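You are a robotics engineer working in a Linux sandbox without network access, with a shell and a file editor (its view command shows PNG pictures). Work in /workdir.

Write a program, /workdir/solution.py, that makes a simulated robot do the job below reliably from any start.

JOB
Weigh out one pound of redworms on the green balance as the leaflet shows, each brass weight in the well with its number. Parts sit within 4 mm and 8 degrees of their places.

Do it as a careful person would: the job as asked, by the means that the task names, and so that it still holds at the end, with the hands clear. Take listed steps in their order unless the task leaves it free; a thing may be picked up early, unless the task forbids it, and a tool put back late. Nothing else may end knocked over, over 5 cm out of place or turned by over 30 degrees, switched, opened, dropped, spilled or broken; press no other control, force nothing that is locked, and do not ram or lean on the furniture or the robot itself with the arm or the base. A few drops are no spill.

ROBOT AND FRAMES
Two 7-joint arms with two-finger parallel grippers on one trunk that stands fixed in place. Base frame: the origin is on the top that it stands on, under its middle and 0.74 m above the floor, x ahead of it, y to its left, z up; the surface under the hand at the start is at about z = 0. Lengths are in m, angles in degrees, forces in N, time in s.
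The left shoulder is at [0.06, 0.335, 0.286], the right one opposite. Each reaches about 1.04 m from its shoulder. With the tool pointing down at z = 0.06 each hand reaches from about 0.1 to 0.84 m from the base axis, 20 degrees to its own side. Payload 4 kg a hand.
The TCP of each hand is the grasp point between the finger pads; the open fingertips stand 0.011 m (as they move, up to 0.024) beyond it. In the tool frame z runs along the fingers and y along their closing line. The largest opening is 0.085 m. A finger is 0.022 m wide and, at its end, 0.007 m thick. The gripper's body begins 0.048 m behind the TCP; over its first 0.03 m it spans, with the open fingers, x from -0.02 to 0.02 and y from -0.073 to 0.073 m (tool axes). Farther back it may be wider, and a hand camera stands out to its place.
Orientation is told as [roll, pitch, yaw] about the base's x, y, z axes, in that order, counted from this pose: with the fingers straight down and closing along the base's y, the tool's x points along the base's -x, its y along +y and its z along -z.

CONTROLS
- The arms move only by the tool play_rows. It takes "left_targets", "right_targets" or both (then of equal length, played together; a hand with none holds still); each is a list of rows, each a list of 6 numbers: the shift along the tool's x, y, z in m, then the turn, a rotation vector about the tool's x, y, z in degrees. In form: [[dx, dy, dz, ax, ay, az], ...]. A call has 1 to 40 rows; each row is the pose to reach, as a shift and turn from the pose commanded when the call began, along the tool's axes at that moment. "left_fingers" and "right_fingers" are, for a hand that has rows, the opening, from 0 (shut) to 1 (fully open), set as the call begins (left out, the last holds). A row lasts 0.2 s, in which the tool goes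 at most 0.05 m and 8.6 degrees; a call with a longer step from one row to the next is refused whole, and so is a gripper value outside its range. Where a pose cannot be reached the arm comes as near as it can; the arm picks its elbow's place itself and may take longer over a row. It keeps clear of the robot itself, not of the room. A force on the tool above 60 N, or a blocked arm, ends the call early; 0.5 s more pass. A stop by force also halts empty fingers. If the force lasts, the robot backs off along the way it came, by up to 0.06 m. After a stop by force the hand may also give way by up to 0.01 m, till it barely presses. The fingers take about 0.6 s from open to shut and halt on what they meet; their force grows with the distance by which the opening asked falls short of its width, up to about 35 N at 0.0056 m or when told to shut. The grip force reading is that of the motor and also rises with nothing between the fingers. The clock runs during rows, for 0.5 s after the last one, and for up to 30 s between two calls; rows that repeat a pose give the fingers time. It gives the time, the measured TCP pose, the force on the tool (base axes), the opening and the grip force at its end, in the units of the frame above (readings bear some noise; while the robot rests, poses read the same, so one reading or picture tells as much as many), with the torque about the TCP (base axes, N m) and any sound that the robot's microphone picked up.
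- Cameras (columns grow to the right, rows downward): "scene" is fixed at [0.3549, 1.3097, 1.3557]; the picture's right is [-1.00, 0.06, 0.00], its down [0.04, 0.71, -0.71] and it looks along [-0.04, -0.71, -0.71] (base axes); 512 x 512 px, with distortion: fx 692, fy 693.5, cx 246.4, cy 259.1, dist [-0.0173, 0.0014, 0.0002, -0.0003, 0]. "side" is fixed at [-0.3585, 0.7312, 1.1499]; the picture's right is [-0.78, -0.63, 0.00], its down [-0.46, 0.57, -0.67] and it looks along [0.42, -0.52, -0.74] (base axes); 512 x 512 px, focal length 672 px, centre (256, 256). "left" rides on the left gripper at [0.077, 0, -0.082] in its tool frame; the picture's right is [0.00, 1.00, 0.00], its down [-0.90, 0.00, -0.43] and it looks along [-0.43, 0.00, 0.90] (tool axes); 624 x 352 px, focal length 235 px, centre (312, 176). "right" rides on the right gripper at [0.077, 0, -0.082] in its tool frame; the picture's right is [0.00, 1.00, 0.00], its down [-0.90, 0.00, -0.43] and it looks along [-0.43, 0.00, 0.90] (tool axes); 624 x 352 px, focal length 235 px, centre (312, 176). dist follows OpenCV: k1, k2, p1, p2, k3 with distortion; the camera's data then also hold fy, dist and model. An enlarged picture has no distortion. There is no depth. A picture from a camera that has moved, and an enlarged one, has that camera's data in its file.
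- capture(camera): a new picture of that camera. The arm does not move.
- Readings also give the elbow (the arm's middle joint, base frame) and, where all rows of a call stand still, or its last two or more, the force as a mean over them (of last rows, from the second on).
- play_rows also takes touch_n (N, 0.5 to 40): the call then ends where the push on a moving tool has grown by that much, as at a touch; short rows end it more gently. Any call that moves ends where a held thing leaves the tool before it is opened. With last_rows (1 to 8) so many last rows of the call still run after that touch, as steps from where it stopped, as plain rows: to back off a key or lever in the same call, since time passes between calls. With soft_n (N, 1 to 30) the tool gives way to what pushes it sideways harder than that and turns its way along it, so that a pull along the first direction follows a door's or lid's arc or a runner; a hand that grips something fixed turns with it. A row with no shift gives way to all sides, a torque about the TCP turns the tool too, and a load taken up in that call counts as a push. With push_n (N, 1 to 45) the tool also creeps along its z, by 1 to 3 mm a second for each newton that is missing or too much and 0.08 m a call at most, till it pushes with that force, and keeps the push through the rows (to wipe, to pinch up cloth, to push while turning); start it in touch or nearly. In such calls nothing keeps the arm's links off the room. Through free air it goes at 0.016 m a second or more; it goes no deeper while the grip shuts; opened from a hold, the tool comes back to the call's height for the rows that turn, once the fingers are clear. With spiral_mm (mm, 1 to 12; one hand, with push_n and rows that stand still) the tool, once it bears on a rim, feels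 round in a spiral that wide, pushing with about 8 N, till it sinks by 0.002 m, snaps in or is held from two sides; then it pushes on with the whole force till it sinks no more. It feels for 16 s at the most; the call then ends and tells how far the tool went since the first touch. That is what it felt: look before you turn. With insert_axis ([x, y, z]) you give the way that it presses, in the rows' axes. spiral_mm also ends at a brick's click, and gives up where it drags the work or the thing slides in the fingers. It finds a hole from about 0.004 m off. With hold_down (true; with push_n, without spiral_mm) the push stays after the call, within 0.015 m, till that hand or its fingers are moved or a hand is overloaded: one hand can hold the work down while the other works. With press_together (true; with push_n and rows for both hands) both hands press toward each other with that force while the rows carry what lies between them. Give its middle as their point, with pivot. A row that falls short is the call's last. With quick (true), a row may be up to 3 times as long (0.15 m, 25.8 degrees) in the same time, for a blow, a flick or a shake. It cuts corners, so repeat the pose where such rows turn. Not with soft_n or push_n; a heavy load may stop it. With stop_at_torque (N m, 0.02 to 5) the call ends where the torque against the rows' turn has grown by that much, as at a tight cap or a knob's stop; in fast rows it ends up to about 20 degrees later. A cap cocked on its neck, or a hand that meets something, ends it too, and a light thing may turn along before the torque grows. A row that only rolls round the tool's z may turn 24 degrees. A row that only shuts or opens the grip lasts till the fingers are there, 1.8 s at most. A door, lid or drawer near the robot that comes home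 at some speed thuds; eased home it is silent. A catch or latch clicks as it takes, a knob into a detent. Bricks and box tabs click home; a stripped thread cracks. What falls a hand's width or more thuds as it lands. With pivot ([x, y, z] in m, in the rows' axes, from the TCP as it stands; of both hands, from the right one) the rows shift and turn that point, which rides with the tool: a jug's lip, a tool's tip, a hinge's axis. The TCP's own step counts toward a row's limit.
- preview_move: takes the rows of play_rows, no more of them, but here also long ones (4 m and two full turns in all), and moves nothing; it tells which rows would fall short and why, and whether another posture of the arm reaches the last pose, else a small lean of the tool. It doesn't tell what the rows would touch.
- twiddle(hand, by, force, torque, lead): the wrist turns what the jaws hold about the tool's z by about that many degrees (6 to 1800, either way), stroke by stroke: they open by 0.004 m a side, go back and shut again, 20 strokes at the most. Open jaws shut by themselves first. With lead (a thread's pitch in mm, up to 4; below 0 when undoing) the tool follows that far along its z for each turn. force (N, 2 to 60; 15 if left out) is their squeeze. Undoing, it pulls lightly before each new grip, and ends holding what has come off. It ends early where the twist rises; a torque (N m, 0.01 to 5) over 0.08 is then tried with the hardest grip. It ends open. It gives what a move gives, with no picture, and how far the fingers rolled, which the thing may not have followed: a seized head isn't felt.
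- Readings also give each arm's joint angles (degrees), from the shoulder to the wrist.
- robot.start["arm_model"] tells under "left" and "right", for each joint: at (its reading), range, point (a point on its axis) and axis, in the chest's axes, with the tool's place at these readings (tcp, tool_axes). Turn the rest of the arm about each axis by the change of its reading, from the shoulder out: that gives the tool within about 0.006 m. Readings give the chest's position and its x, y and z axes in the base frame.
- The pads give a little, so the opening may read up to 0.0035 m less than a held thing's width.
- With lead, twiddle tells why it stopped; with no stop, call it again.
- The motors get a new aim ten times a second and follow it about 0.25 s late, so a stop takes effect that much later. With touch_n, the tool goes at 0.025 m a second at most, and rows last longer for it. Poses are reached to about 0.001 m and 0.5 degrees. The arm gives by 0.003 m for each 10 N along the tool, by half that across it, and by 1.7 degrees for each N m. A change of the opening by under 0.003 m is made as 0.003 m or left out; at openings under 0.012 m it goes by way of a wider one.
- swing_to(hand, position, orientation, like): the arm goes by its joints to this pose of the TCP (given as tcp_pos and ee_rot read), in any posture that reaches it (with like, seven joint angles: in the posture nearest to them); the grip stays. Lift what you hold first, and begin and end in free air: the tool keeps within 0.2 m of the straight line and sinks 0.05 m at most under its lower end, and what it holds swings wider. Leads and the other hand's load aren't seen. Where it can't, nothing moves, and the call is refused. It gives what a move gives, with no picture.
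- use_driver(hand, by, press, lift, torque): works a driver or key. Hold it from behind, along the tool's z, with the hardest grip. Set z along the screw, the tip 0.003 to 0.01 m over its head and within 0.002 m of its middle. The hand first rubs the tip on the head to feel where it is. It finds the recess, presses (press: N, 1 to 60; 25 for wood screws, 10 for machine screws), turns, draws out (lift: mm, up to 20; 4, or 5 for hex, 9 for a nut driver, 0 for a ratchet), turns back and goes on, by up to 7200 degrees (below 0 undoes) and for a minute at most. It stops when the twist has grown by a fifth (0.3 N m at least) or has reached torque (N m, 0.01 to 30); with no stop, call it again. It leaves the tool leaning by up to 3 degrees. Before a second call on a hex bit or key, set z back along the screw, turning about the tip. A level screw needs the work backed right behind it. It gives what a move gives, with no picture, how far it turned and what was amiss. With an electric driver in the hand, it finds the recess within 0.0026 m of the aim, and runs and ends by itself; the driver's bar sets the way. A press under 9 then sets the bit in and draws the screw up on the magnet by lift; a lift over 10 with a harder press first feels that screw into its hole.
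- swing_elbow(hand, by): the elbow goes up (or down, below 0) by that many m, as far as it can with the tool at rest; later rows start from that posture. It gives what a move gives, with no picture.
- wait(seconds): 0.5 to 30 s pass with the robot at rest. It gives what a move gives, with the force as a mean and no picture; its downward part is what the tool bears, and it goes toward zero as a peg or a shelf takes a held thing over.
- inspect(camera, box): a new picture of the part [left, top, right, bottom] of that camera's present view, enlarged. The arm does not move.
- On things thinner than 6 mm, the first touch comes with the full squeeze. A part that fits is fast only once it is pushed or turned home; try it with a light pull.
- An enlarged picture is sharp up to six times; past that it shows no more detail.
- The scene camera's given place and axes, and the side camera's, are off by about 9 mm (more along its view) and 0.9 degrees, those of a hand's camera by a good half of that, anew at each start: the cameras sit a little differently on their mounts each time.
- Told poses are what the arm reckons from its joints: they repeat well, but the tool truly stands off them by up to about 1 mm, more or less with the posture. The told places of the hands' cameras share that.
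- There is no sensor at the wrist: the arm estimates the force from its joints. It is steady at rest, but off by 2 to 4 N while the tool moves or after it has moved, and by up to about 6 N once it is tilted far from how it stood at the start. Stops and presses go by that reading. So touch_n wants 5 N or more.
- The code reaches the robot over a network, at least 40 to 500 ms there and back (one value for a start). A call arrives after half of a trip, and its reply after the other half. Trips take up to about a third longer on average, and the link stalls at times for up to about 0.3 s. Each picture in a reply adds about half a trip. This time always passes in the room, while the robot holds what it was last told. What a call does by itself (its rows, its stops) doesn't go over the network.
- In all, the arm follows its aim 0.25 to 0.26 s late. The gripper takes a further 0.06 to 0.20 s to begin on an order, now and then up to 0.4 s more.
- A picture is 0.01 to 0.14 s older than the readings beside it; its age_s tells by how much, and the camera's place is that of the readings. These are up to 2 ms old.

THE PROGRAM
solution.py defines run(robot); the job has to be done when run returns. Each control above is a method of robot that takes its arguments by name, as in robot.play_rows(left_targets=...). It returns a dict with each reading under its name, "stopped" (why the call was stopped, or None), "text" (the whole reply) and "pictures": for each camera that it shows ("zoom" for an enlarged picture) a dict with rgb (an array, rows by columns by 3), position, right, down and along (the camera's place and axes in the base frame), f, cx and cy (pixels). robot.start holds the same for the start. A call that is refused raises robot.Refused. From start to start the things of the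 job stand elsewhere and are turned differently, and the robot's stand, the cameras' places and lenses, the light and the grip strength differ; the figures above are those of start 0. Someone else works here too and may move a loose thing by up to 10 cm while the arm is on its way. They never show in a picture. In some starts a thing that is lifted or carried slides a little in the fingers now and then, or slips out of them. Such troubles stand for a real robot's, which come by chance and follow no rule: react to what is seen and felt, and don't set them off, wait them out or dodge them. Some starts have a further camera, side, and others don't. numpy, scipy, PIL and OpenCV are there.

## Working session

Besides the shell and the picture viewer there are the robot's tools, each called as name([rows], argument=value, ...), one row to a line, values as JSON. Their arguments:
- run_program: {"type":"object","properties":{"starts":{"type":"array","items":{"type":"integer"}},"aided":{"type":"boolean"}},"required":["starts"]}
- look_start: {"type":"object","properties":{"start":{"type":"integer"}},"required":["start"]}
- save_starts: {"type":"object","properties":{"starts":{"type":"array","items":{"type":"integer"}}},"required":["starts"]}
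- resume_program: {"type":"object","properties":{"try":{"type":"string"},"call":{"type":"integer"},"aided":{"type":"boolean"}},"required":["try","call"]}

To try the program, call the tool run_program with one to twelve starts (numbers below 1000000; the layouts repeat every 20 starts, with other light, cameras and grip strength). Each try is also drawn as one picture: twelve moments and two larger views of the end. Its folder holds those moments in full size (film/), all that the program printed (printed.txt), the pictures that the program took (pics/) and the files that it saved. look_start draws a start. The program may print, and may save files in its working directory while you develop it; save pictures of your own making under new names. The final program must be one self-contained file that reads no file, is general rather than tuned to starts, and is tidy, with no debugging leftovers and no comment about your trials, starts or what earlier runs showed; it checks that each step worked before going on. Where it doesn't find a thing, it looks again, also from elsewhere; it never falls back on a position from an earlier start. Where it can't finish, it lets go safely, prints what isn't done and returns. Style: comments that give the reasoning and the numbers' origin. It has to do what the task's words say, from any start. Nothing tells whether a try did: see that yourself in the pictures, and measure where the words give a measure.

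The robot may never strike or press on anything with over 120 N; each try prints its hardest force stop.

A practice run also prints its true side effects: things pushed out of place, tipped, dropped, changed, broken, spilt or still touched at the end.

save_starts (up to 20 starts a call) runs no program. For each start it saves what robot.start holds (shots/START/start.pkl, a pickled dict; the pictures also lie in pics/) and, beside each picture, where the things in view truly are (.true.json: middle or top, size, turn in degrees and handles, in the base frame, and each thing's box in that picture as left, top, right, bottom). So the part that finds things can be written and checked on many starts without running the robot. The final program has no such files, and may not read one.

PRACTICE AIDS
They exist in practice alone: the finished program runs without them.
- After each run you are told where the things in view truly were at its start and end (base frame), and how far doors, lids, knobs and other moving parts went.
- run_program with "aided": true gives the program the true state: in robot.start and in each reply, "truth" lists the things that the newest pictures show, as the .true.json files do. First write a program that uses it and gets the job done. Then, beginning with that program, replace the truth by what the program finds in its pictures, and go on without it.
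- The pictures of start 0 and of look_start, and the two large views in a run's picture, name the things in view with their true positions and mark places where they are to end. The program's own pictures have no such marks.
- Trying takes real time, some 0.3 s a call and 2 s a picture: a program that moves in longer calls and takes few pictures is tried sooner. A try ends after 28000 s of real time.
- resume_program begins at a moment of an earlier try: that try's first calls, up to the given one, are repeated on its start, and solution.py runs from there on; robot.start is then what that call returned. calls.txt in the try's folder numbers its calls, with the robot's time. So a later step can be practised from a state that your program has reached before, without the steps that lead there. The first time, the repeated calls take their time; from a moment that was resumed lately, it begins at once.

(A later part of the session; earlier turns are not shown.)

```bash
cd /workdir; python3 -c "
import json,glob,pickle
for s in range(20):
    st=pickle.load(open(f'shots/{s}/start.pkl','rb'))
    print('== start',s, list(st['pictures']), st['left_tcp_pos'], st['right_tcp_pos'], st['left_ee_rot'], st['right_ee_rot'],st['chest position'], st['pictures']['scene']['position'])
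    seen={}
    for f in sorted(glob.glob(f'shots/{s}/pics/*.true.json')):
        for t in json.load(open(f))['things']:
            seen[(t['name'],tuple(t.get('centre',t.get('top',[]))))]=t
    for k in sorted(seen):
        t=seen[k]
        if 'carrier' in t['name'] or 'beam' in t['name']: continue
        print('   ',t['name'],t.get('centre'),t.get('size'),t.get('yaw'),t.get('tilt'),t.get('foot_top_z'))
" > /tmp/layouts.txt; head -c 29000 /tmp/layouts.txt
```

```text
== start 0 ['scene', 'right', 'left', 'side'] [0.4322, 0.1565, 0.2698] [0.463, -0.2844, 0.3342] [0.0, 0.0, 0.0] [0.0, 0.0, 0.0] [-0.0, -0.0001, 0.2857] [0.3549 1.3097 1.3557]
    black weight plate [0.364, 0.264, 0.04] [0.128, 0.128, 0.062] -9.0 0 [0.009, 0.071]
    eight ounce weight [0.231, 0.18, 0.027] [0.035, 0.035, 0.043] 101.0 27 [-0.001, 0.055]
    four ounce weight [0.213, 0.46, 0.027] [0.028, 0.028, 0.036] -106.0 0 [0.009, 0.045]
    green counter balance [0.428, 0.026, 0.069] [0.27, 0.104, 0.138] 45.0 0 [0.0, 0.138]
    leaflet [0.68, 0.02, 0.133] [0.42, 0.193, 0.265] -90.0 0 [0.0, 0.265]
    redworm portion [0.171, -0.25, 0.037] [0.056, 0.056, 0.064] 2.0 14 [-0.002, 0.075]
    redworm portion [0.253, -0.414, 0.041] [0.056, 0.056, 0.064] 101.0 0 [0.009, 0.073]
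    redworm portion [0.272, -0.202, 0.041] [0.056, 0.056, 0.064] 170.0 0 [0.009, 0.073]
    redworm portion [0.373, -0.181, 0.041] [0.056, 0.056, 0.064] 84.0 0 [0.009, 0.073]
    two ounce weight [0.257, 0.461, 0.024] [0.022, 0.022, 0.03] -9.0 0 [0.009, 0.039]
    two ounce weight [0.467, 0.3, 0.024] [0.022, 0.022, 0.03] 13.0 0 [0.009, 0.039]
    weights board [0.365, 0.349, 0.012] [0.285, 0.34, 0.023] -85.0 0 [0.0, 0.023]
    white cup holder [0.502, -0.343, 0.04] [0.128, 0.128, 0.062] 80.0 0 [0.009, 0.071]
== start 1 ['scene', 'right', 'left', 'side'] [0.4178, 0.1919, 0.3114] [0.4987, -0.3353, 0.244] [0.0, 0.0, -0.1] [0.0, 0.0, 0.0] [-0.0001, -0.0002, 0.2858] [-0.1558 -0.3935  0.9674]
    black weight plate [0.37, 0.415, 0.04] [0.128, 0.128, 0.062] -105.0 0 [0.009, 0.071]
    eight ounce weight [0.171, 0.363, 0.031] [0.035, 0.035, 0.043] -52.0 0 [0.009, 0.052]
    four ounce weight [0.103, 0.242, 0.018] [0.028, 0.028, 0.036] -177.0 0 [0.0, 0.036]
    green counter balance [0.354, 0.005, 0.069] [0.27, 0.104, 0.138] 178.0 0 [0.0, 0.138]
    leaflet [0.631, 0.074, 0.133] [0.42, 0.193, 0.265] -90.0 0 [0.0, 0.265]
    portions board [0.335, -0.233, 0.012] [0.285, 0.34, 0.023] -84.0 0 [0.0, 0.023]
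    redworm portion [0.148, -0.312, 0.037] [0.056, 0.056, 0.064] 58.0 13 [-0.003, 0.076]
    redworm portion [0.249, -0.166, 0.041] [0.056, 0.056, 0.064] 17.0 0 [0.009, 0.073]
    redworm portion [0.276, -0.257, 0.041] [0.056, 0.056, 0.064] -174.0 0 [0.009, 0.073]
    redworm portion [0.401, -0.119, 0.041] [0.056, 0.056, 0.064] 8.0 0 [0.009, 0.073]
    two ounce weight [0.236, 0.421, 0.024] [0.022, 0.022, 0.03] 32.0 0 [0.009, 0.039]
    two ounce weight [0.498, 0.348, 0.024] [0.022, 0.022, 0.03] 169.0 0 [0.009, 0.039]
    white cup holder [0.443, -0.271, 0.04] [0.128, 0.128, 0.062] -117.0 0 [0.009, 0.071]
== start 2 ['scene', 'right', 'left', 'side'] [0.434, 0.1518, 0.2894] [0.488, -0.2399, 0.2604] [0.0, 0.0, 0.0] [0.0, -0.1, -0.1] [-0.0, -0.0, 0.2858] [-0.0655 -0.3973  1.0013]
    black weight plate [0.432, 0.461, 0.04] [0.128, 0.128, 0.062] -35.0 0 [0.009, 0.071]
    eight ounce weight [0.21, 0.324, 0.026] [0.035, 0.035, 0.043] 149.0 23 [-0.003, 0.056]
    four ounce weight [0.143, 0.243, 0.018] [0.028, 0.028, 0.036] 34.0 0 [0.0, 0.036]
    green counter balance [0.382, 0.044, 0.069] [0.27, 0.104, 0.138] -34.0 0 [0.0, 0.138]
    leaflet [0.68, 0.07, 0.133] [0.42, 0.193, 0.265] -90.0 0 [0.0, 0.265]
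    portions board [0.387, -0.245, 0.012] [0.285, 0.34, 0.023] -88.0 0 [0.0, 0.023]
    redworm portion [0.198, -0.258, 0.037] [0.056, 0.056, 0.064] -83.0 15 [-0.002, 0.076]
    redworm portion [0.235, -0.151, 0.041] [0.056, 0.056, 0.064] 79.0 0 [0.009, 0.073]
    redworm portion [0.286, -0.239, 0.041] [0.056, 0.056, 0.064] -68.0 0 [0.009, 0.073]
    redworm portion [0.512, -0.14, 0.041] [0.056, 0.056, 0.064] -129.0 0 [0.009, 0.073]
    two ounce weight [0.247, 0.449, 0.024] [0.022, 0.022, 0.03] -37.0 0 [0.009, 0.039]
    two ounce weight [0.49, 0.325, 0.024] [0.022, 0.022, 0.03] 130.0 0 [0.009, 0.039]
    white cup holder [0.535, -0.298, 0.04] [0.128, 0.128, 0.062] 15.0 0 [0.009, 0.071]
== start 3 ['scene', 'right', 'left', 'side'] [0.542, 0.0363, 0.3287] [0.4854, -0.3662, 0.2532] [0.0, 0.0, -0.1] [0.0, -0.1, -0.1] [0.0, 0.0001, 0.2858] [0.5679 0.988  0.9974]
    black weight plate [0.441, 0.297, 0.04] [0.128, 0.128, 0.062] -95.0 0 [0.009, 0.071]
    eight ounce weight [0.105, 0.121, 0.022] [0.035, 0.035, 0.043] 63.0 0 [0.0, 0.043]
    four ounce weight [0.245, 0.365, 0.027] [0.028, 0.028, 0.036] 117.0 0 [0.009, 0.045]
    green counter balance [0.314, -0.102, 0.069] [0.27, 0.104, 0.138] 37.0 0 [0.0, 0.138]
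    leaflet [0.681, -0.068, 0.133] [0.42, 0.193, 0.265] -89.0 0 [0.0, 0.265]
    portions board [0.367, -0.413, 0.012] [0.285, 0.34, 0.023] -92.0 0 [0.0, 0.023]
    redworm portion [0.171, -0.452, 0.032] [0.056, 0.056, 0.064] -7.0 0 [0.0, 0.064]
    redworm portion [0.178, -0.299, 0.037] [0.056, 0.056, 0.064] 45.0 13 [-0.003, 0.077]
    redworm portion [0.31, -0.395, 0.041] [0.056, 0.056, 0.064] 44.0 0 [0.009, 0.073]
    redworm portion [0.507, 0.014, 0.032] [0.056, 0.056, 0.064] 63.0 0 [0.0, 0.064]
    two ounce weight [0.182, 0.25, 0.01] [0.022, 0.022, 0.03] 44.0 100 [-0.005, 0.025]
    two ounce weight [0.393, 0.157, 0.024] [0.022, 0.022, 0.03] -56.0 0 [0.009, 0.039]
    white cup holder [0.518, -0.437, 0.04] [0.128, 0.128, 0.062] 34.0 0 [0.009, 0.071]
== start 4 ['scene', 'right', 'left', 'side'] [0.2197, 0.6414, 0.312] [0.3736, -0.0414, 0.3099] [0.1, 0.0, 0.0] [0.0, -0.2, 0.1] [-0.0, -0.0001, 0.2858] [-0.1723 -0.2766  1.039 ]
    black weight plate [0.377, 0.635, 0.039] [0.128, 0.128, 0.062] -19.0 9 [-0.005, 0.083]
    eight ounce weight [0.26, 0.503, 0.031] [0.035, 0.035, 0.043] 127.0 0 [0.009, 0.052]
    four ounce weight [0.252, 0.35, 0.027] [0.028, 0.028, 0.036] 152.0 0 [0.009, 0.045]
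    green counter balance [0.339, 0.215, 0.069] [0.27, 0.104, 0.138] -167.0 0 [0.0, 0.138]
    portions board [0.338, -0.146, 0.012] [0.285, 0.34, 0.023] -89.0 0 [0.0, 0.023]
    redworm portion [0.122, 0.034, 0.026] [0.056, 0.056, 0.064] -111.0 87 [-0.008, 0.059]
    redworm portion [0.143, -0.228, 0.036] [0.056, 0.056, 0.064] 143.0 12 [-0.003, 0.076]
    redworm portion [0.241, -0.13, 0.041] [0.056, 0.056, 0.064] 15.0 0 [0.009, 0.073]
    redworm portion [0.447, 0.056, 0.032] [0.056, 0.056, 0.064] 160.0 0 [0.0, 0.064]
    two ounce weight [0.223, 0.663, 0.01] [0.022, 0.022, 0.03] 22.0 100 [-0.007, 0.027]
    two ounce weight [0.423, 0.487, 0.024] [0.022, 0.022, 0.03] -29.0 0 [0.009, 0.039]
    weights board [0.34, 0.485, 0.012] [0.285, 0.34, 0.023] -90.0 0 [0.0, 0.023]
    white cup holder [0.398, -0.279, 0.04] [0.128, 0.128, 0.062] -77.0 0 [0.009, 0.071]
== start 5 ['scene', 'right', 'left', 'side'] [0.3718, 0.4418, 0.3382] [0.3763, 0.005, 0.3522] [0.0, 0.0, -0.1] [0.0, 0.0, 0.0] [-0.0, 0.0001, 0.2857] [-0.3964  0.8436  1.2301]
    black weight plate [0.419, 0.662, 0.04] [0.128, 0.128, 0.062] 79.0 0 [0.009, 0.071]
    eight ounce weight [0.251, 0.644, 0.031] [0.035, 0.035, 0.043] -61.0 0 [0.009, 0.052]
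    four ounce weight [0.258, 0.579, 0.027] [0.028, 0.028, 0.036] 135.0 0 [0.009, 0.045]
    green counter balance [0.416, 0.194, 0.069] [0.27, 0.104, 0.138] 22.0 0 [0.0, 0.138]
    portions board [0.39, -0.095, 0.012] [0.285, 0.34, 0.023] -90.0 0 [0.0, 0.023]
    redworm portion [0.122, -0.064, 0.032] [0.056, 0.056, 0.064] 169.0 0 [0.0, 0.064]
    redworm portion [0.2, 0.042, 0.037] [0.056, 0.056, 0.064] -174.0 14 [-0.002, 0.075]
    redworm portion [0.27, -0.205, 0.041] [0.056, 0.056, 0.064] 100.0 0 [0.009, 0.073]
    redworm portion [0.493, 0.036, 0.041] [0.056, 0.056, 0.064] -62.0 0 [0.009, 0.073]
    two ounce weight [0.104, 0.427, 0.015] [0.022, 0.022, 0.03] -35.0 0 [0.0, 0.03]
    two ounce weight [0.521, 0.579, 0.024] [0.022, 0.022, 0.03] 82.0 0 [0.009, 0.039]
    weights board [0.39, 0.557, 0.012] [0.285, 0.34, 0.023] -91.0 0 [0.0, 0.023]
    white cup holder [0.459, -0.234, 0.04] [0.128, 0.128, 0.062] 8.0 0 [0.009, 0.071]
== start 6 ['scene', 'right', 'left', 'side'] [0.4249, 0.1756, 0.2676] [0.4667, -0.2786, 0.3266] [0.0, 0.0, 0.0] [-0.1, -0.1, 0.2] [0.0, 0.0001, 0.2858] [-0.1555 -0.448   0.988 ]
    black weight plate [0.363, 0.491, 0.038] [0.128, 0.128, 0.062] 171.0 10 [-0.005, 0.081]
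    eight ounce weight [0.259, 0.214, 0.031] [0.035, 0.035, 0.043] 77.0 0 [0.009, 0.052]
    four ounce weight [0.226, 0.271, 0.027] [0.028, 0.028, 0.036] -75.0 0 [0.009, 0.045]
    green counter balance [0.368, 0.053, 0.069] [0.27, 0.104, 0.138] -23.0 0 [0.0, 0.138]
    portions board [0.39, -0.295, 0.012] [0.285, 0.34, 0.023] -90.0 0 [0.0, 0.023]
    redworm portion [0.158, -0.198, 0.032] [0.056, 0.056, 0.064] 77.0 0 [0.0, 0.064]
    redworm portion [0.264, -0.323, 0.041] [0.056, 0.056, 0.064] -64.0 0 [0.009, 0.073]
    redworm portion [0.276, -0.495, 0.026] [0.056, 0.056, 0.064] 177.0 87 [-0.008, 0.059]
    redworm portion [0.402, -0.159, 0.041] [0.056, 0.056, 0.064] -85.0 0 [0.009, 0.073]
    two ounce weight [0.158, 0.191, 0.015] [0.022, 0.022, 0.03] -16.0 0 [0.0, 0.03]
    two ounce weight [0.473, 0.407, 0.024] [0.022, 0.022, 0.03] 93.0 0 [0.009, 0.039]
    weights board [0.39, 0.335, 0.012] [0.285, 0.34, 0.023] -90.0 0 [0.0, 0.023]
    white cup holder [0.503, -0.287, 0.04] [0.128, 0.128, 0.062] 85.0 0 [0.009, 0.071]
== start 7 ['scene', 'right', 'left', 'side'] [0.4375, 0.1422, 0.3417] [0.4782, -0.2591, 0.2584] [0.0, 0.0, 0.0] [0.0, 0.0, 0.0] [-0.0001, 0.0001, 0.2857] [-0.0126  0.901   1.1336]
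    black weight plate [0.491, 0.424, 0.04] [0.128, 0.128, 0.062] -166.0 0 [0.009, 0.071]
    eight ounce weight [0.311, 0.239, 0.031] [0.035, 0.035, 0.043] 115.0 0 [0.009, 0.052]
    four ounce weight [0.235, 0.458, 0.027] [0.028, 0.028, 0.036] 86.0 0 [0.009, 0.045]
    green counter balance [0.422, 0.018, 0.069] [0.27, 0.104, 0.138] -55.0 0 [0.0, 0.138]
    leaflet [0.68, 0.02, 0.133] [0.42, 0.193, 0.265] -90.0 0 [0.0, 0.265]
    portions board [0.39, -0.295, 0.012] [0.285, 0.34, 0.023] -90.0 0 [0.0, 0.023]
    redworm portion [0.181, -0.188, 0.032] [0.056, 0.056, 0.064] -149.0 0 [0.0, 0.064]
    redworm portion [0.254, -0.299, 0.041] [0.056, 0.056, 0.064] 4.0 0 [0.009, 0.073]
    redworm portion [0.281, -0.428, 0.041] [0.056, 0.056, 0.064] -156.0 0 [0.009, 0.073]
    redworm portion [0.505, -0.188, 0.041] [0.056, 0.056, 0.064] -110.0 0 [0.009, 0.073]
    two ounce weight [0.215, 0.328, 0.024] [0.022, 0.022, 0.03] 30.0 0 [0.009, 0.039]
    two ounce weight [0.349, 0.418, 0.024] [0.022, 0.022, 0.03] -93.0 0 [0.009, 0.039]
    white cup holder [0.498, -0.326, 0.04] [0.128, 0.128, 0.062] -34.0 0 [0.009, 0.071]
== start 8 ['scene', 'right', 'left', 'side'] [0.4881, 0.2388, 0.2555] [0.4227, -0.1814, 0.3447] [0.1, -0.2, -0.3] [0.0, 0.0, 0.1] [0.0001, -0.0, 0.2858] [0.5541 0.9917 1.0657]
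    black weight plate [0.559, 0.393, 0.04] [0.128, 0.128, 0.062] -78.0 0 [0.009, 0.071]
    eight ounce weight [0.212, 0.407, 0.027] [0.035, 0.035, 0.043] 129.0 26 [-0.004, 0.057]
    four ounce weight [0.268, 0.467, 0.027] [0.028, 0.028, 0.036] -171.0 0 [0.009, 0.045]
    green counter balance [0.379, 0.049, 0.069] [0.27, 0.104, 0.138] 6.0 0 [0.0, 0.138]
    leaflet [0.68, 0.02, 0.133] [0.42, 0.193, 0.265] -90.0 0 [0.0, 0.265]
    redworm portion [0.2, -0.282, 0.037] [0.056, 0.056, 0.064] -127.0 14 [-0.004, 0.077]
    redworm portion [0.252, -0.155, 0.041] [0.056, 0.056, 0.064] -147.0 0 [0.009, 0.073]
    redworm portion [0.297, -0.304, 0.041] [0.056, 0.056, 0.064] 53.0 0 [0.009, 0.073]
    redworm portion [0.497, -0.191, 0.041] [0.056, 0.056, 0.064] 47.0 0 [0.009, 0.073]
    two ounce weight [0.29, 0.295, 0.024] [0.022, 0.022, 0.03] -23.0 0 [0.009, 0.039]
    two ounce weight [0.5, 0.278, 0.024] [0.022, 0.022, 0.03] -40.0 0 [0.009, 0.039]
    weights board [0.395, 0.347, 0.012] [0.285, 0.34, 0.023] -90.0 0 [0.0, 0.023]
    white cup holder [0.484, -0.385, 0.041] [0.128, 0.128, 0.062] 102.0 1 [0.009, 0.073]
== start 9 ['scene', 'right', 'left', 'side'] [0.5362, 0.0891, 0.2921] [0.457, -0.2945, 0.2579] [0.0, -0.1, 0.0] [0.0, -0.1, -0.1] [-0.0001, 0.0, 0.2858] [-0.4379  1.0025  1.5277]
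    black weight plate [0.405, 0.428, 0.039] [0.128, 0.128, 0.062] -82.0 9 [-0.003, 0.082]
    eight ounce weight [0.271, 0.219, 0.031] [0.035, 0.035, 0.043] 68.0 0 [0.009, 0.052]
    four ounce weight [0.206, 0.435, 0.027] [0.028, 0.028, 0.036] 115.0 0 [0.009, 0.045]
    green counter balance [0.272, -0.041, 0.069] [0.27, 0.104, 0.138] -136.0 0 [0.0, 0.138]
    leaflet [0.63, -0.03, 0.133] [0.42, 0.193, 0.265] -90.0 0 [0.0, 0.265]
    portions board [0.344, -0.346, 0.012] [0.285, 0.34, 0.023] -90.0 0 [0.0, 0.023]
    redworm portion [0.157, -0.353, 0.037] [0.056, 0.056, 0.064] 132.0 16 [-0.004, 0.079]
    redworm portion [0.18, -0.236, 0.041] [0.056, 0.056, 0.064] -44.0 0 [0.009, 0.073]
    redworm portion [0.257, -0.378, 0.041] [0.056, 0.056, 0.064] -91.0 0 [0.009, 0.073]
    redworm portion [0.466, -0.123, 0.032] [0.056, 0.056, 0.064] 143.0 0 [0.0, 0.064]
    two ounce weight [0.178, 0.336, 0.024] [0.022, 0.022, 0.03] -74.0 0 [0.009, 0.039]
    two ounce weight [0.381, 0.267, 0.024] [0.022, 0.022, 0.03] 107.0 0 [0.009, 0.039]
    white cup holder [0.455, -0.433, 0.041] [0.128, 0.128, 0.062] 64.0 1 [0.009, 0.073]
== start 10 ['scene', 'right', 'left', 'side'] [0.429, 0.1659, 0.3023] [0.4893, -0.2368, 0.2927] [-0.1, -0.1, 0.0] [0.0, -0.1, 0.0] [0.0, 0.0001, 0.2858] [-0.2123 -0.4779  0.9237]
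    black weight plate [0.366, 0.306, 0.04] [0.128, 0.128, 0.062] 105.0 0 [0.009, 0.071]
    eight ounce weight [0.272, 0.515, 0.031] [0.035, 0.035, 0.043] 150.0 0 [0.009, 0.052]
    four ounce weight [0.192, 0.496, 0.027] [0.028, 0.028, 0.036] 147.0 0 [0.009, 0.045]
    green counter balance [0.338, 0.046, 0.069] [0.27, 0.104, 0.138] 42.0 0 [0.0, 0.138]
    leaflet [0.627, 0.083, 0.133] [0.42, 0.193, 0.265] -90.0 0 [0.0, 0.265]
    portions board [0.34, -0.245, 0.012] [0.285, 0.34, 0.023] -90.0 0 [0.0, 0.023]
    redworm portion [0.116, -0.241, 0.026] [0.056, 0.056, 0.064] -94.0 87 [-0.014, 0.065]
    redworm portion [0.155, -0.376, 0.038] [0.056, 0.056, 0.064] -7.0 18 [-0.002, 0.078]
    redworm portion [0.262, -0.37, 0.041] [0.056, 0.056, 0.064] -54.0 0 [0.009, 0.073]
    redworm portion [0.31, -0.142, 0.041] [0.056, 0.056, 0.064] 59.0 0 [0.009, 0.073]
    two ounce weight [0.162, 0.33, 0.024] [0.022, 0.022, 0.03] -59.0 0 [0.009, 0.039]
    two ounce weight [0.533, 0.433, 0.01] [0.022, 0.022, 0.03] -85.0 100 [-0.008, 0.028]
    white cup holder [0.477, -0.325, 0.041] [0.128, 0.128, 0.062] 105.0 1 [0.009, 0.073]
== start 11 ['scene', 'right', 'left', 'side'] [0.4351, 0.1483, 0.3002] [0.4812, -0.2542, 0.3225] [0.1, 0.1, 0.0] [0.0, -0.1, -0.1] [-0.0002, -0.0002, 0.2859] [-0.0407 -0.3958  0.9908]
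    black weight plate [0.414, 0.456, 0.04] [0.128, 0.128, 0.062] -27.0 0 [0.009, 0.071]
    eight ounce weight [0.316, 0.294, 0.031] [0.035, 0.035, 0.043] 43.0 0 [0.009, 0.052]
    four ounce weight [0.22, 0.315, 0.027] [0.028, 0.028, 0.036] -9.0 0 [0.009, 0.045]
    green counter balance [0.384, 0.062, 0.069] [0.27, 0.104, 0.138] -176.0 0 [0.0, 0.138]
    leaflet [0.68, 0.02, 0.133] [0.42, 0.193, 0.265] -90.0 0 [0.0, 0.265]
    portions board [0.39, -0.295, 0.012] [0.285, 0.34, 0.023] -90.0 0 [0.0, 0.023]
    redworm portion [0.139, -0.202, 0.032] [0.056, 0.056, 0.064] -153.0 0 [0.0, 0.064]
    redworm portion [0.236, -0.309, 0.041] [0.056, 0.056, 0.064] 77.0 0 [0.009, 0.073]
    redworm portion [0.329, -0.278, 0.041] [0.056, 0.056, 0.064] 90.0 0 [0.009, 0.073]
    redworm portion [0.408, -0.099, 0.026] [0.056, 0.056, 0.064] 152.0 87 [-0.008, 0.059]
    two ounce weight [0.288, 0.474, 0.024] [0.022, 0.022, 0.03] 136.0 0 [0.009, 0.039]
    two ounce weight [0.48, 0.319, 0.024] [0.022, 0.022, 0.03] -77.0 0 [0.009, 0.039]
    white cup holder [0.493, -0.36, 0.04] [0.128, 0.128, 0.062] -178.0 0 [0.009, 0.072]
== start 12 ['scene', 'right', 'left', 'side'] [0.449, 0.097, 0.2732] [0.4636, -0.2836, 0.2687] [0.0, 0.0, -0.2] [0.0, 0.0, -0.1] [0.0, 0.0, 0.2858] [-0.0814 -0.56    0.9713]
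    black weight plate [0.453, 0.419, 0.04] [0.128, 0.128, 0.062] 81.0 0 [0.009, 0.071]
    eight ounce weight [0.238, 0.428, 0.031] [0.035, 0.035, 0.043] 41.0 0 [0.009, 0.052]
    four ounce weight [0.186, 0.367, 0.014] [0.028, 0.028, 0.036] 88.0 90 [-0.002, 0.03]
    green counter balance [0.356, 0.051, 0.069] [0.27, 0.104, 0.138] -141.0 0 [0.0, 0.138]
    leaflet [0.679, -0.013, 0.133] [0.42, 0.193, 0.265] -89.0 0 [0.0, 0.265]
    portions board [0.369, -0.324, 0.012] [0.285, 0.34, 0.023] -101.0 0 [0.0, 0.023]
    redworm portion [0.18, -0.302, 0.037] [0.056, 0.056, 0.064] -115.0 14 [-0.002, 0.076]
    redworm portion [0.227, -0.425, 0.041] [0.056, 0.056, 0.064] -143.0 0 [0.009, 0.073]
    redworm portion [0.282, -0.253, 0.041] [0.056, 0.056, 0.064] 96.0 0 [0.009, 0.073]
    redworm portion [0.516, -0.191, 0.037] [0.056, 0.056, 0.064] -118.0 16 [-0.003, 0.078]
    two ounce weight [0.3, 0.438, 0.024] [0.022, 0.022, 0.03] 55.0 0 [0.009, 0.039]
    two ounce weight [0.487, 0.316, 0.024] [0.022, 0.022, 0.03] 27.0 0 [0.009, 0.039]
    white cup holder [0.404, -0.445, 0.04] [0.128, 0.128, 0.062] -68.0 0 [0.009, 0.071]
== start 13 ['scene', 'right', 'left', 'side'] [0.407, 0.2138, 0.3499] [0.4986, -0.2148, 0.2827] [0.0, 0.0, 0.0] [0.0, 0.0, -0.1] [0.0002, 0.0002, 0.2857] [0.2876 1.0993 0.9867]
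    black weight plate [0.398, 0.342, 0.04] [0.128, 0.128, 0.062] -79.0 0 [0.009, 0.071]
    eight ounce weight [0.217, 0.486, 0.031] [0.035, 0.035, 0.043] 5.0 0 [0.009, 0.052]
    four ounce weight [0.211, 0.299, 0.027] [0.028, 0.028, 0.036] 37.0 0 [0.009, 0.045]
    green counter balance [0.342, 0.023, 0.069] [0.27, 0.104, 0.138] -179.0 0 [0.0, 0.138]
    leaflet [0.68, 0.07, 0.133] [0.42, 0.193, 0.265] -90.0 0 [0.0, 0.265]
    portions board [0.387, -0.247, 0.012] [0.285, 0.34, 0.023] -95.0 0 [0.0, 0.023]
    redworm portion [0.238, -0.352, 0.041] [0.056, 0.056, 0.064] -57.0 0 [0.009, 0.073]
    redworm portion [0.248, -0.228, 0.041] [0.056, 0.056, 0.064] -116.0 0 [0.009, 0.073]
    redworm portion [0.259, -0.102, 0.041] [0.056, 0.056, 0.064] 100.0 0 [0.009, 0.073]
    redworm portion [0.377, -0.128, 0.041] [0.056, 0.056, 0.064] 91.0 0 [0.009, 0.073]
    two ounce weight [0.276, 0.44, 0.024] [0.022, 0.022, 0.03] -67.0 0 [0.009, 0.039]
    two ounce weight [0.342, 0.466, 0.024] [0.022, 0.022, 0.03] -87.0 0 [0.009, 0.039]
    white cup holder [0.448, -0.311, 0.04] [0.128, 0.128, 0.062] -109.0 0 [0.009, 0.071]
== start 14 ['scene', 'right', 'left', 'side'] [0.4952, 0.226, 0.2528] [0.4256, -0.1747, 0.3452] [0.0, -0.2, 0.0] [0.0, 0.0, 0.0] [-0.0001, 0.0001, 0.2856] [0.5569 0.9281 0.6778]
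    black weight plate [0.362, 0.494, 0.04] [0.128, 0.128, 0.062] -170.0 0 [0.009, 0.071]
    eight ounce weight [0.175, 0.396, 0.031] [0.035, 0.035, 0.043] 48.0 0 [0.009, 0.052]
    four ounce weight [0.262, 0.373, 0.027] [0.028, 0.028, 0.036] 88.0 0 [0.009, 0.045]
    green counter balance [0.344, 0.01, 0.069] [0.27, 0.104, 0.138] -167.0 0 [0.0, 0.138]
    leaflet [0.63, 0.07, 0.133] [0.42, 0.193, 0.265] -90.0 0 [0.0, 0.265]
    portions board [0.34, -0.245, 0.012] [0.285, 0.34, 0.023] -90.0 0 [0.0, 0.023]
    redworm portion [0.115, -0.098, 0.032] [0.056, 0.056, 0.064] -85.0 0 [0.0, 0.064]
    redworm portion [0.193, -0.228, 0.041] [0.056, 0.056, 0.064] -95.0 0 [0.009, 0.073]
    redworm portion [0.228, -0.371, 0.041] [0.056, 0.056, 0.064] 129.0 0 [0.009, 0.073]
    redworm portion [0.41, -0.146, 0.041] [0.056, 0.056, 0.064] 123.0 0 [0.009, 0.073]
    two ounce weight [0.131, 0.328, 0.01] [0.022, 0.022, 0.03] -43.0 100 [-0.005, 0.025]
    two ounce weight [0.465, 0.301, 0.024] [0.022, 0.022, 0.03] -89.0 0 [0.009, 0.039]
    weights board [0.34, 0.385, 0.012] [0.285, 0.34, 0.023] -90.0 0 [0.0, 0.023]
    white cup holder [0.465, -0.313, 0.041] [0.128, 0.128, 0.062] -32.0 1 [0.009, 0.073]
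== start 15 ['scene', 'right', 'left', 'side'] [0.4526, 0.0814, 0.324] [0.4783, -0.2579, 0.3403] [0.0, 0.0, 0.0] [0.0, 0.0, 0.0] [0.0, 0.0001, 0.2857] [0.3834 0.8051 0.8013]
    black weight plate [0.364, 0.403, 0.04] [0.128, 0.128, 0.062] -133.0 0 [0.009, 0.071]
    eight ounce weight [0.279, 0.249, 0.031] [0.035, 0.035, 0.043] -112.0 0 [0.009, 0.052]
    four ounce weight [0.117, 0.26, 0.018] [0.028, 0.028, 0.036] 164.0 0 [0.0, 0.036]
    green counter balance [0.31, 0.02, 0.069] [0.27, 0.104, 0.138] -90.0 0 [0.0, 0.138]
    leaflet [0.63, 0.02, 0.133] [0.42, 0.193, 0.265] -90.0 0 [0.0, 0.265]
    portions board [0.34, -0.295, 0.012] [0.285, 0.34, 0.023] -90.0 0 [0.0, 0.023]
    redworm portion [0.105, -0.155, 0.032] [0.056, 0.056, 0.064] 137.0 0 [0.0, 0.064]
    redworm portion [0.186, -0.368, 0.041] [0.056, 0.056, 0.064] -13.0 0 [0.009, 0.073]
    redworm portion [0.252, -0.17, 0.041] [0.056, 0.056, 0.064] -4.0 0 [0.009, 0.073]
    redworm portion [0.456, -0.001, 0.032] [0.056, 0.056, 0.064] 10.0 0 [0.0, 0.064]
    two ounce weight [0.241, 0.383, 0.024] [0.022, 0.022, 0.03] 23.0 0 [0.009, 0.039]
    two ounce weight [0.502, 0.265, 0.024] [0.022, 0.022, 0.03] 62.0 0 [0.009, 0.039]
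    white cup holder [0.474, -0.318, 0.04] [0.128, 0.128, 0.062] 116.0 0 [0.009, 0.071]
== start 16 ['scene', 'right', 'left', 'side'] [0.2569, 0.6195, 0.3105] [0.4531, -0.0794, 0.2814] [0.0, 0.1, 0.0] [0.1, 0.1, -0.1] [-0.0, 0.0, 0.2858] [0.4003 0.823  0.9446]
    black weight plate [0.359, 0.463, 0.04] [0.128, 0.128, 0.062] 73.0 0 [0.009, 0.071]
    eight ounce weight [0.235, 0.492, 0.031] [0.035, 0.035, 0.043] -65.0 0 [0.009, 0.052]
    four ounce weight [0.17, 0.286, 0.018] [0.028, 0.028, 0.036] 87.0 0 [0.0, 0.036]
    green counter balance [0.307, 0.127, 0.069] [0.27, 0.104, 0.138] 28.0 0 [0.0, 0.138]
    leaflet [0.682, 0.114, 0.133] [0.42, 0.193, 0.265] -90.0 0 [0.0, 0.265]
    portions board [0.39, -0.195, 0.012] [0.285, 0.34, 0.023] -90.0 0 [0.0, 0.023]
    redworm portion [0.124, -0.053, 0.032] [0.056, 0.056, 0.064] 11.0 0 [0.0, 0.064]
    redworm portion [0.17, -0.21, 0.026] [0.056, 0.056, 0.064] 116.0 87 [-0.008, 0.059]
    redworm portion [0.293, -0.324, 0.041] [0.056, 0.056, 0.064] -85.0 0 [0.009, 0.073]
    redworm portion [0.357, -0.077, 0.041] [0.056, 0.056, 0.064] -73.0 0 [0.009, 0.073]
    two ounce weight [0.201, 0.288, 0.01] [0.022, 0.022, 0.03] 46.0 100 [-0.005, 0.025]
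    two ounce weight [0.482, 0.567, 0.024] [0.022, 0.022, 0.03] 157.0 0 [0.009, 0.039]
    white cup holder [0.547, -0.22, 0.04] [0.128, 0.128, 0.062] 139.0 0 [0.009, 0.071]
== start 17 ['scene', 'right', 'left', 'side'] [0.3858, 0.251, 0.3223] [0.5353, -0.094, 0.2519] [0.0, 0.0, 0.0] [0.0, 0.0, 0.0] [-0.0, 0.0, 0.2858] [-0.2522  1.0438  0.8711]
    black weight plate [0.435, 0.453, 0.04] [0.128, 0.128, 0.062] 164.0 0 [0.009, 0.071]
    eight ounce weight [0.306, 0.406, 0.031] [0.035, 0.035, 0.043] -118.0 0 [0.009, 0.052]
    four ounce weight [0.187, 0.344, 0.014] [0.028, 0.028, 0.036] 95.0 91 [-0.006, 0.034]
    green counter balance [0.349, 0.162, 0.069] [0.27, 0.104, 0.138] 21.0 0 [0.0, 0.138]
    leaflet [0.68, 0.12, 0.133] [0.42, 0.193, 0.265] -90.0 0 [0.0, 0.265]
    portions board [0.39, -0.195, 0.012] [0.285, 0.34, 0.023] -90.0 0 [0.0, 0.023]
    redworm portion [0.117, -0.141, 0.032] [0.056, 0.056, 0.064] -45.0 0 [0.0, 0.064]
    redworm portion [0.298, -0.164, 0.041] [0.056, 0.056, 0.064] 101.0 0 [0.009, 0.073]
    redworm portion [0.314, -0.321, 0.041] [0.056, 0.056, 0.064] -98.0 0 [0.009, 0.073]
    redworm portion [0.487, 0.012, 0.032] [0.056, 0.056, 0.064] -97.0 0 [0.0, 0.064]
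    two ounce weight [0.219, 0.549, 0.024] [0.022, 0.022, 0.03] -45.0 0 [0.009, 0.039]
    two ounce weight [0.346, 0.342, 0.024] [0.022, 0.022, 0.03] 16.0 0 [0.009, 0.039]
    white cup holder [0.51, -0.19, 0.04] [0.128, 0.128, 0.062] -81.0 0 [0.009, 0.071]
== start 18 ['scene', 'right', 'left', 'side'] [0.3765, -0.0089, 0.3579] [0.4283, -0.335, 0.3124] [0.0, -0.4, -0.2] [0.0, 0.0, -0.1] [-0.0001, 0.0, 0.2856] [0.3909 0.742  0.8725]
    black weight plate [0.414, 0.424, 0.04] [0.128, 0.128, 0.062] -13.0 0 [0.009, 0.071]
    eight ounce weight [0.047, 0.182, 0.022] [0.035, 0.035, 0.043] 105.0 0 [0.0, 0.043]
    four ounce weight [0.233, 0.37, 0.027] [0.028, 0.028, 0.036] -173.0 0 [0.009, 0.045]
    green counter balance [0.253, -0.037, 0.069] [0.27, 0.104, 0.138] -30.0 0 [0.0, 0.138]
    leaflet [0.63, -0.03, 0.133] [0.42, 0.193, 0.265] -90.0 0 [0.0, 0.265]
    portions board [0.34, -0.345, 0.012] [0.285, 0.34, 0.023] -90.0 0 [0.0, 0.023]
    redworm portion [0.153, -0.3, 0.037] [0.056, 0.056, 0.064] -68.0 16 [-0.004, 0.078]
    redworm portion [0.226, -0.481, 0.041] [0.056, 0.056, 0.064] -122.0 0 [0.009, 0.073]
    redworm portion [0.254, -0.213, 0.041] [0.056, 0.056, 0.064] -163.0 0 [0.009, 0.073]
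    redworm portion [0.465, -0.09, 0.032] [0.056, 0.056, 0.064] -69.0 0 [0.0, 0.064]
    two ounce weight [0.29, 0.217, 0.024] [0.022, 0.022, 0.03] 145.0 0 [0.009, 0.039]
    two ounce weight [0.416, 0.228, 0.024] [0.022, 0.022, 0.03] 156.0 0 [0.009, 0.039]
    white cup holder [0.473, -0.415, 0.041] [0.128, 0.128, 0.062] 78.0 1 [0.009, 0.073]
== start 19 ['scene', 'right', 'left', 'side'] [0.3389, 0.7151, 0.2869] [0.4514, -0.0855, 0.3327] [0.0, 0.0, 0.0] [0.0, 0.0, 0.0] [-0.0, 0.0002, 0.2859] [-0.1179 -0.4534  0.8244]
    black weight plate [0.513, 0.461, 0.04] [0.128, 0.128, 0.062] 35.0 0 [0.009, 0.071]
    eight ounce weight [0.142, 0.41, 0.022] [0.035, 0.035, 0.043] -116.0 0 [0.0, 0.043]
    four ounce weight [0.264, 0.567, 0.027] [0.028, 0.028, 0.036] 169.0 0 [0.009, 0.045]
    green counter balance [0.314, 0.038, 0.069] [0.27, 0.104, 0.138] 172.0 0 [0.0, 0.138]
    leaflet [0.68, 0.12, 0.133] [0.42, 0.193, 0.265] -90.0 0 [0.0, 0.265]
    portions board [0.39, -0.195, 0.012] [0.285, 0.34, 0.023] -90.0 0 [0.0, 0.023]
    redworm portion [0.145, -0.096, 0.032] [0.056, 0.056, 0.064] -142.0 0 [0.0, 0.064]
    redworm portion [0.262, -0.102, 0.041] [0.056, 0.056, 0.064] -176.0 0 [0.009, 0.073]
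    redworm portion [0.297, -0.203, 0.041] [0.056, 0.056, 0.064] -35.0 0 [0.009, 0.073]
    redworm portion [0.362, -0.096, 0.041] [0.056, 0.056, 0.064] 120.0 0 [0.009, 0.073]
    two ounce weight [0.257, 0.502, 0.024] [0.022, 0.022, 0.03] -83.0 0 [0.009, 0.039]
    two ounce weight [0.381, 0.345, 0.024] [0.022, 0.022, 0.03] -94.0 0 [0.009, 0.039]
    white cup holder [0.423, -0.243, 0.04] [0.128, 0.128, 0.062] -10.0 0 [0.009, 0.071]
```

```bash
cd /workdir; mkdir -p v; python3 -c "
import cv2,numpy as np
for cam in ['scene','side']:
  ims=[]
  for s in range(20):
    im=cv2.imread(f'shots/{s}/pics/000_{cam}.png')
    if im is None: im=np.zeros((512,512,3),np.uint8)
    im=cv2.resize(im,(512,512))
    cv2.putText(im,str(s),(5,25),0,1,(0,255,255),2)
    ims.append(im)
  cv2.imwrite(f'v/{cam}_a.png',np.vstack([np.hstack(ims[i*4:i*4+4]) for i in range(3)]))
  cv2.imwrite(f'v/{cam}_b.png',np.vstack([np.hstack(ims[i*4:i*4+4]) for i in range(3,5)]))
"
```

```text
(no output)
```

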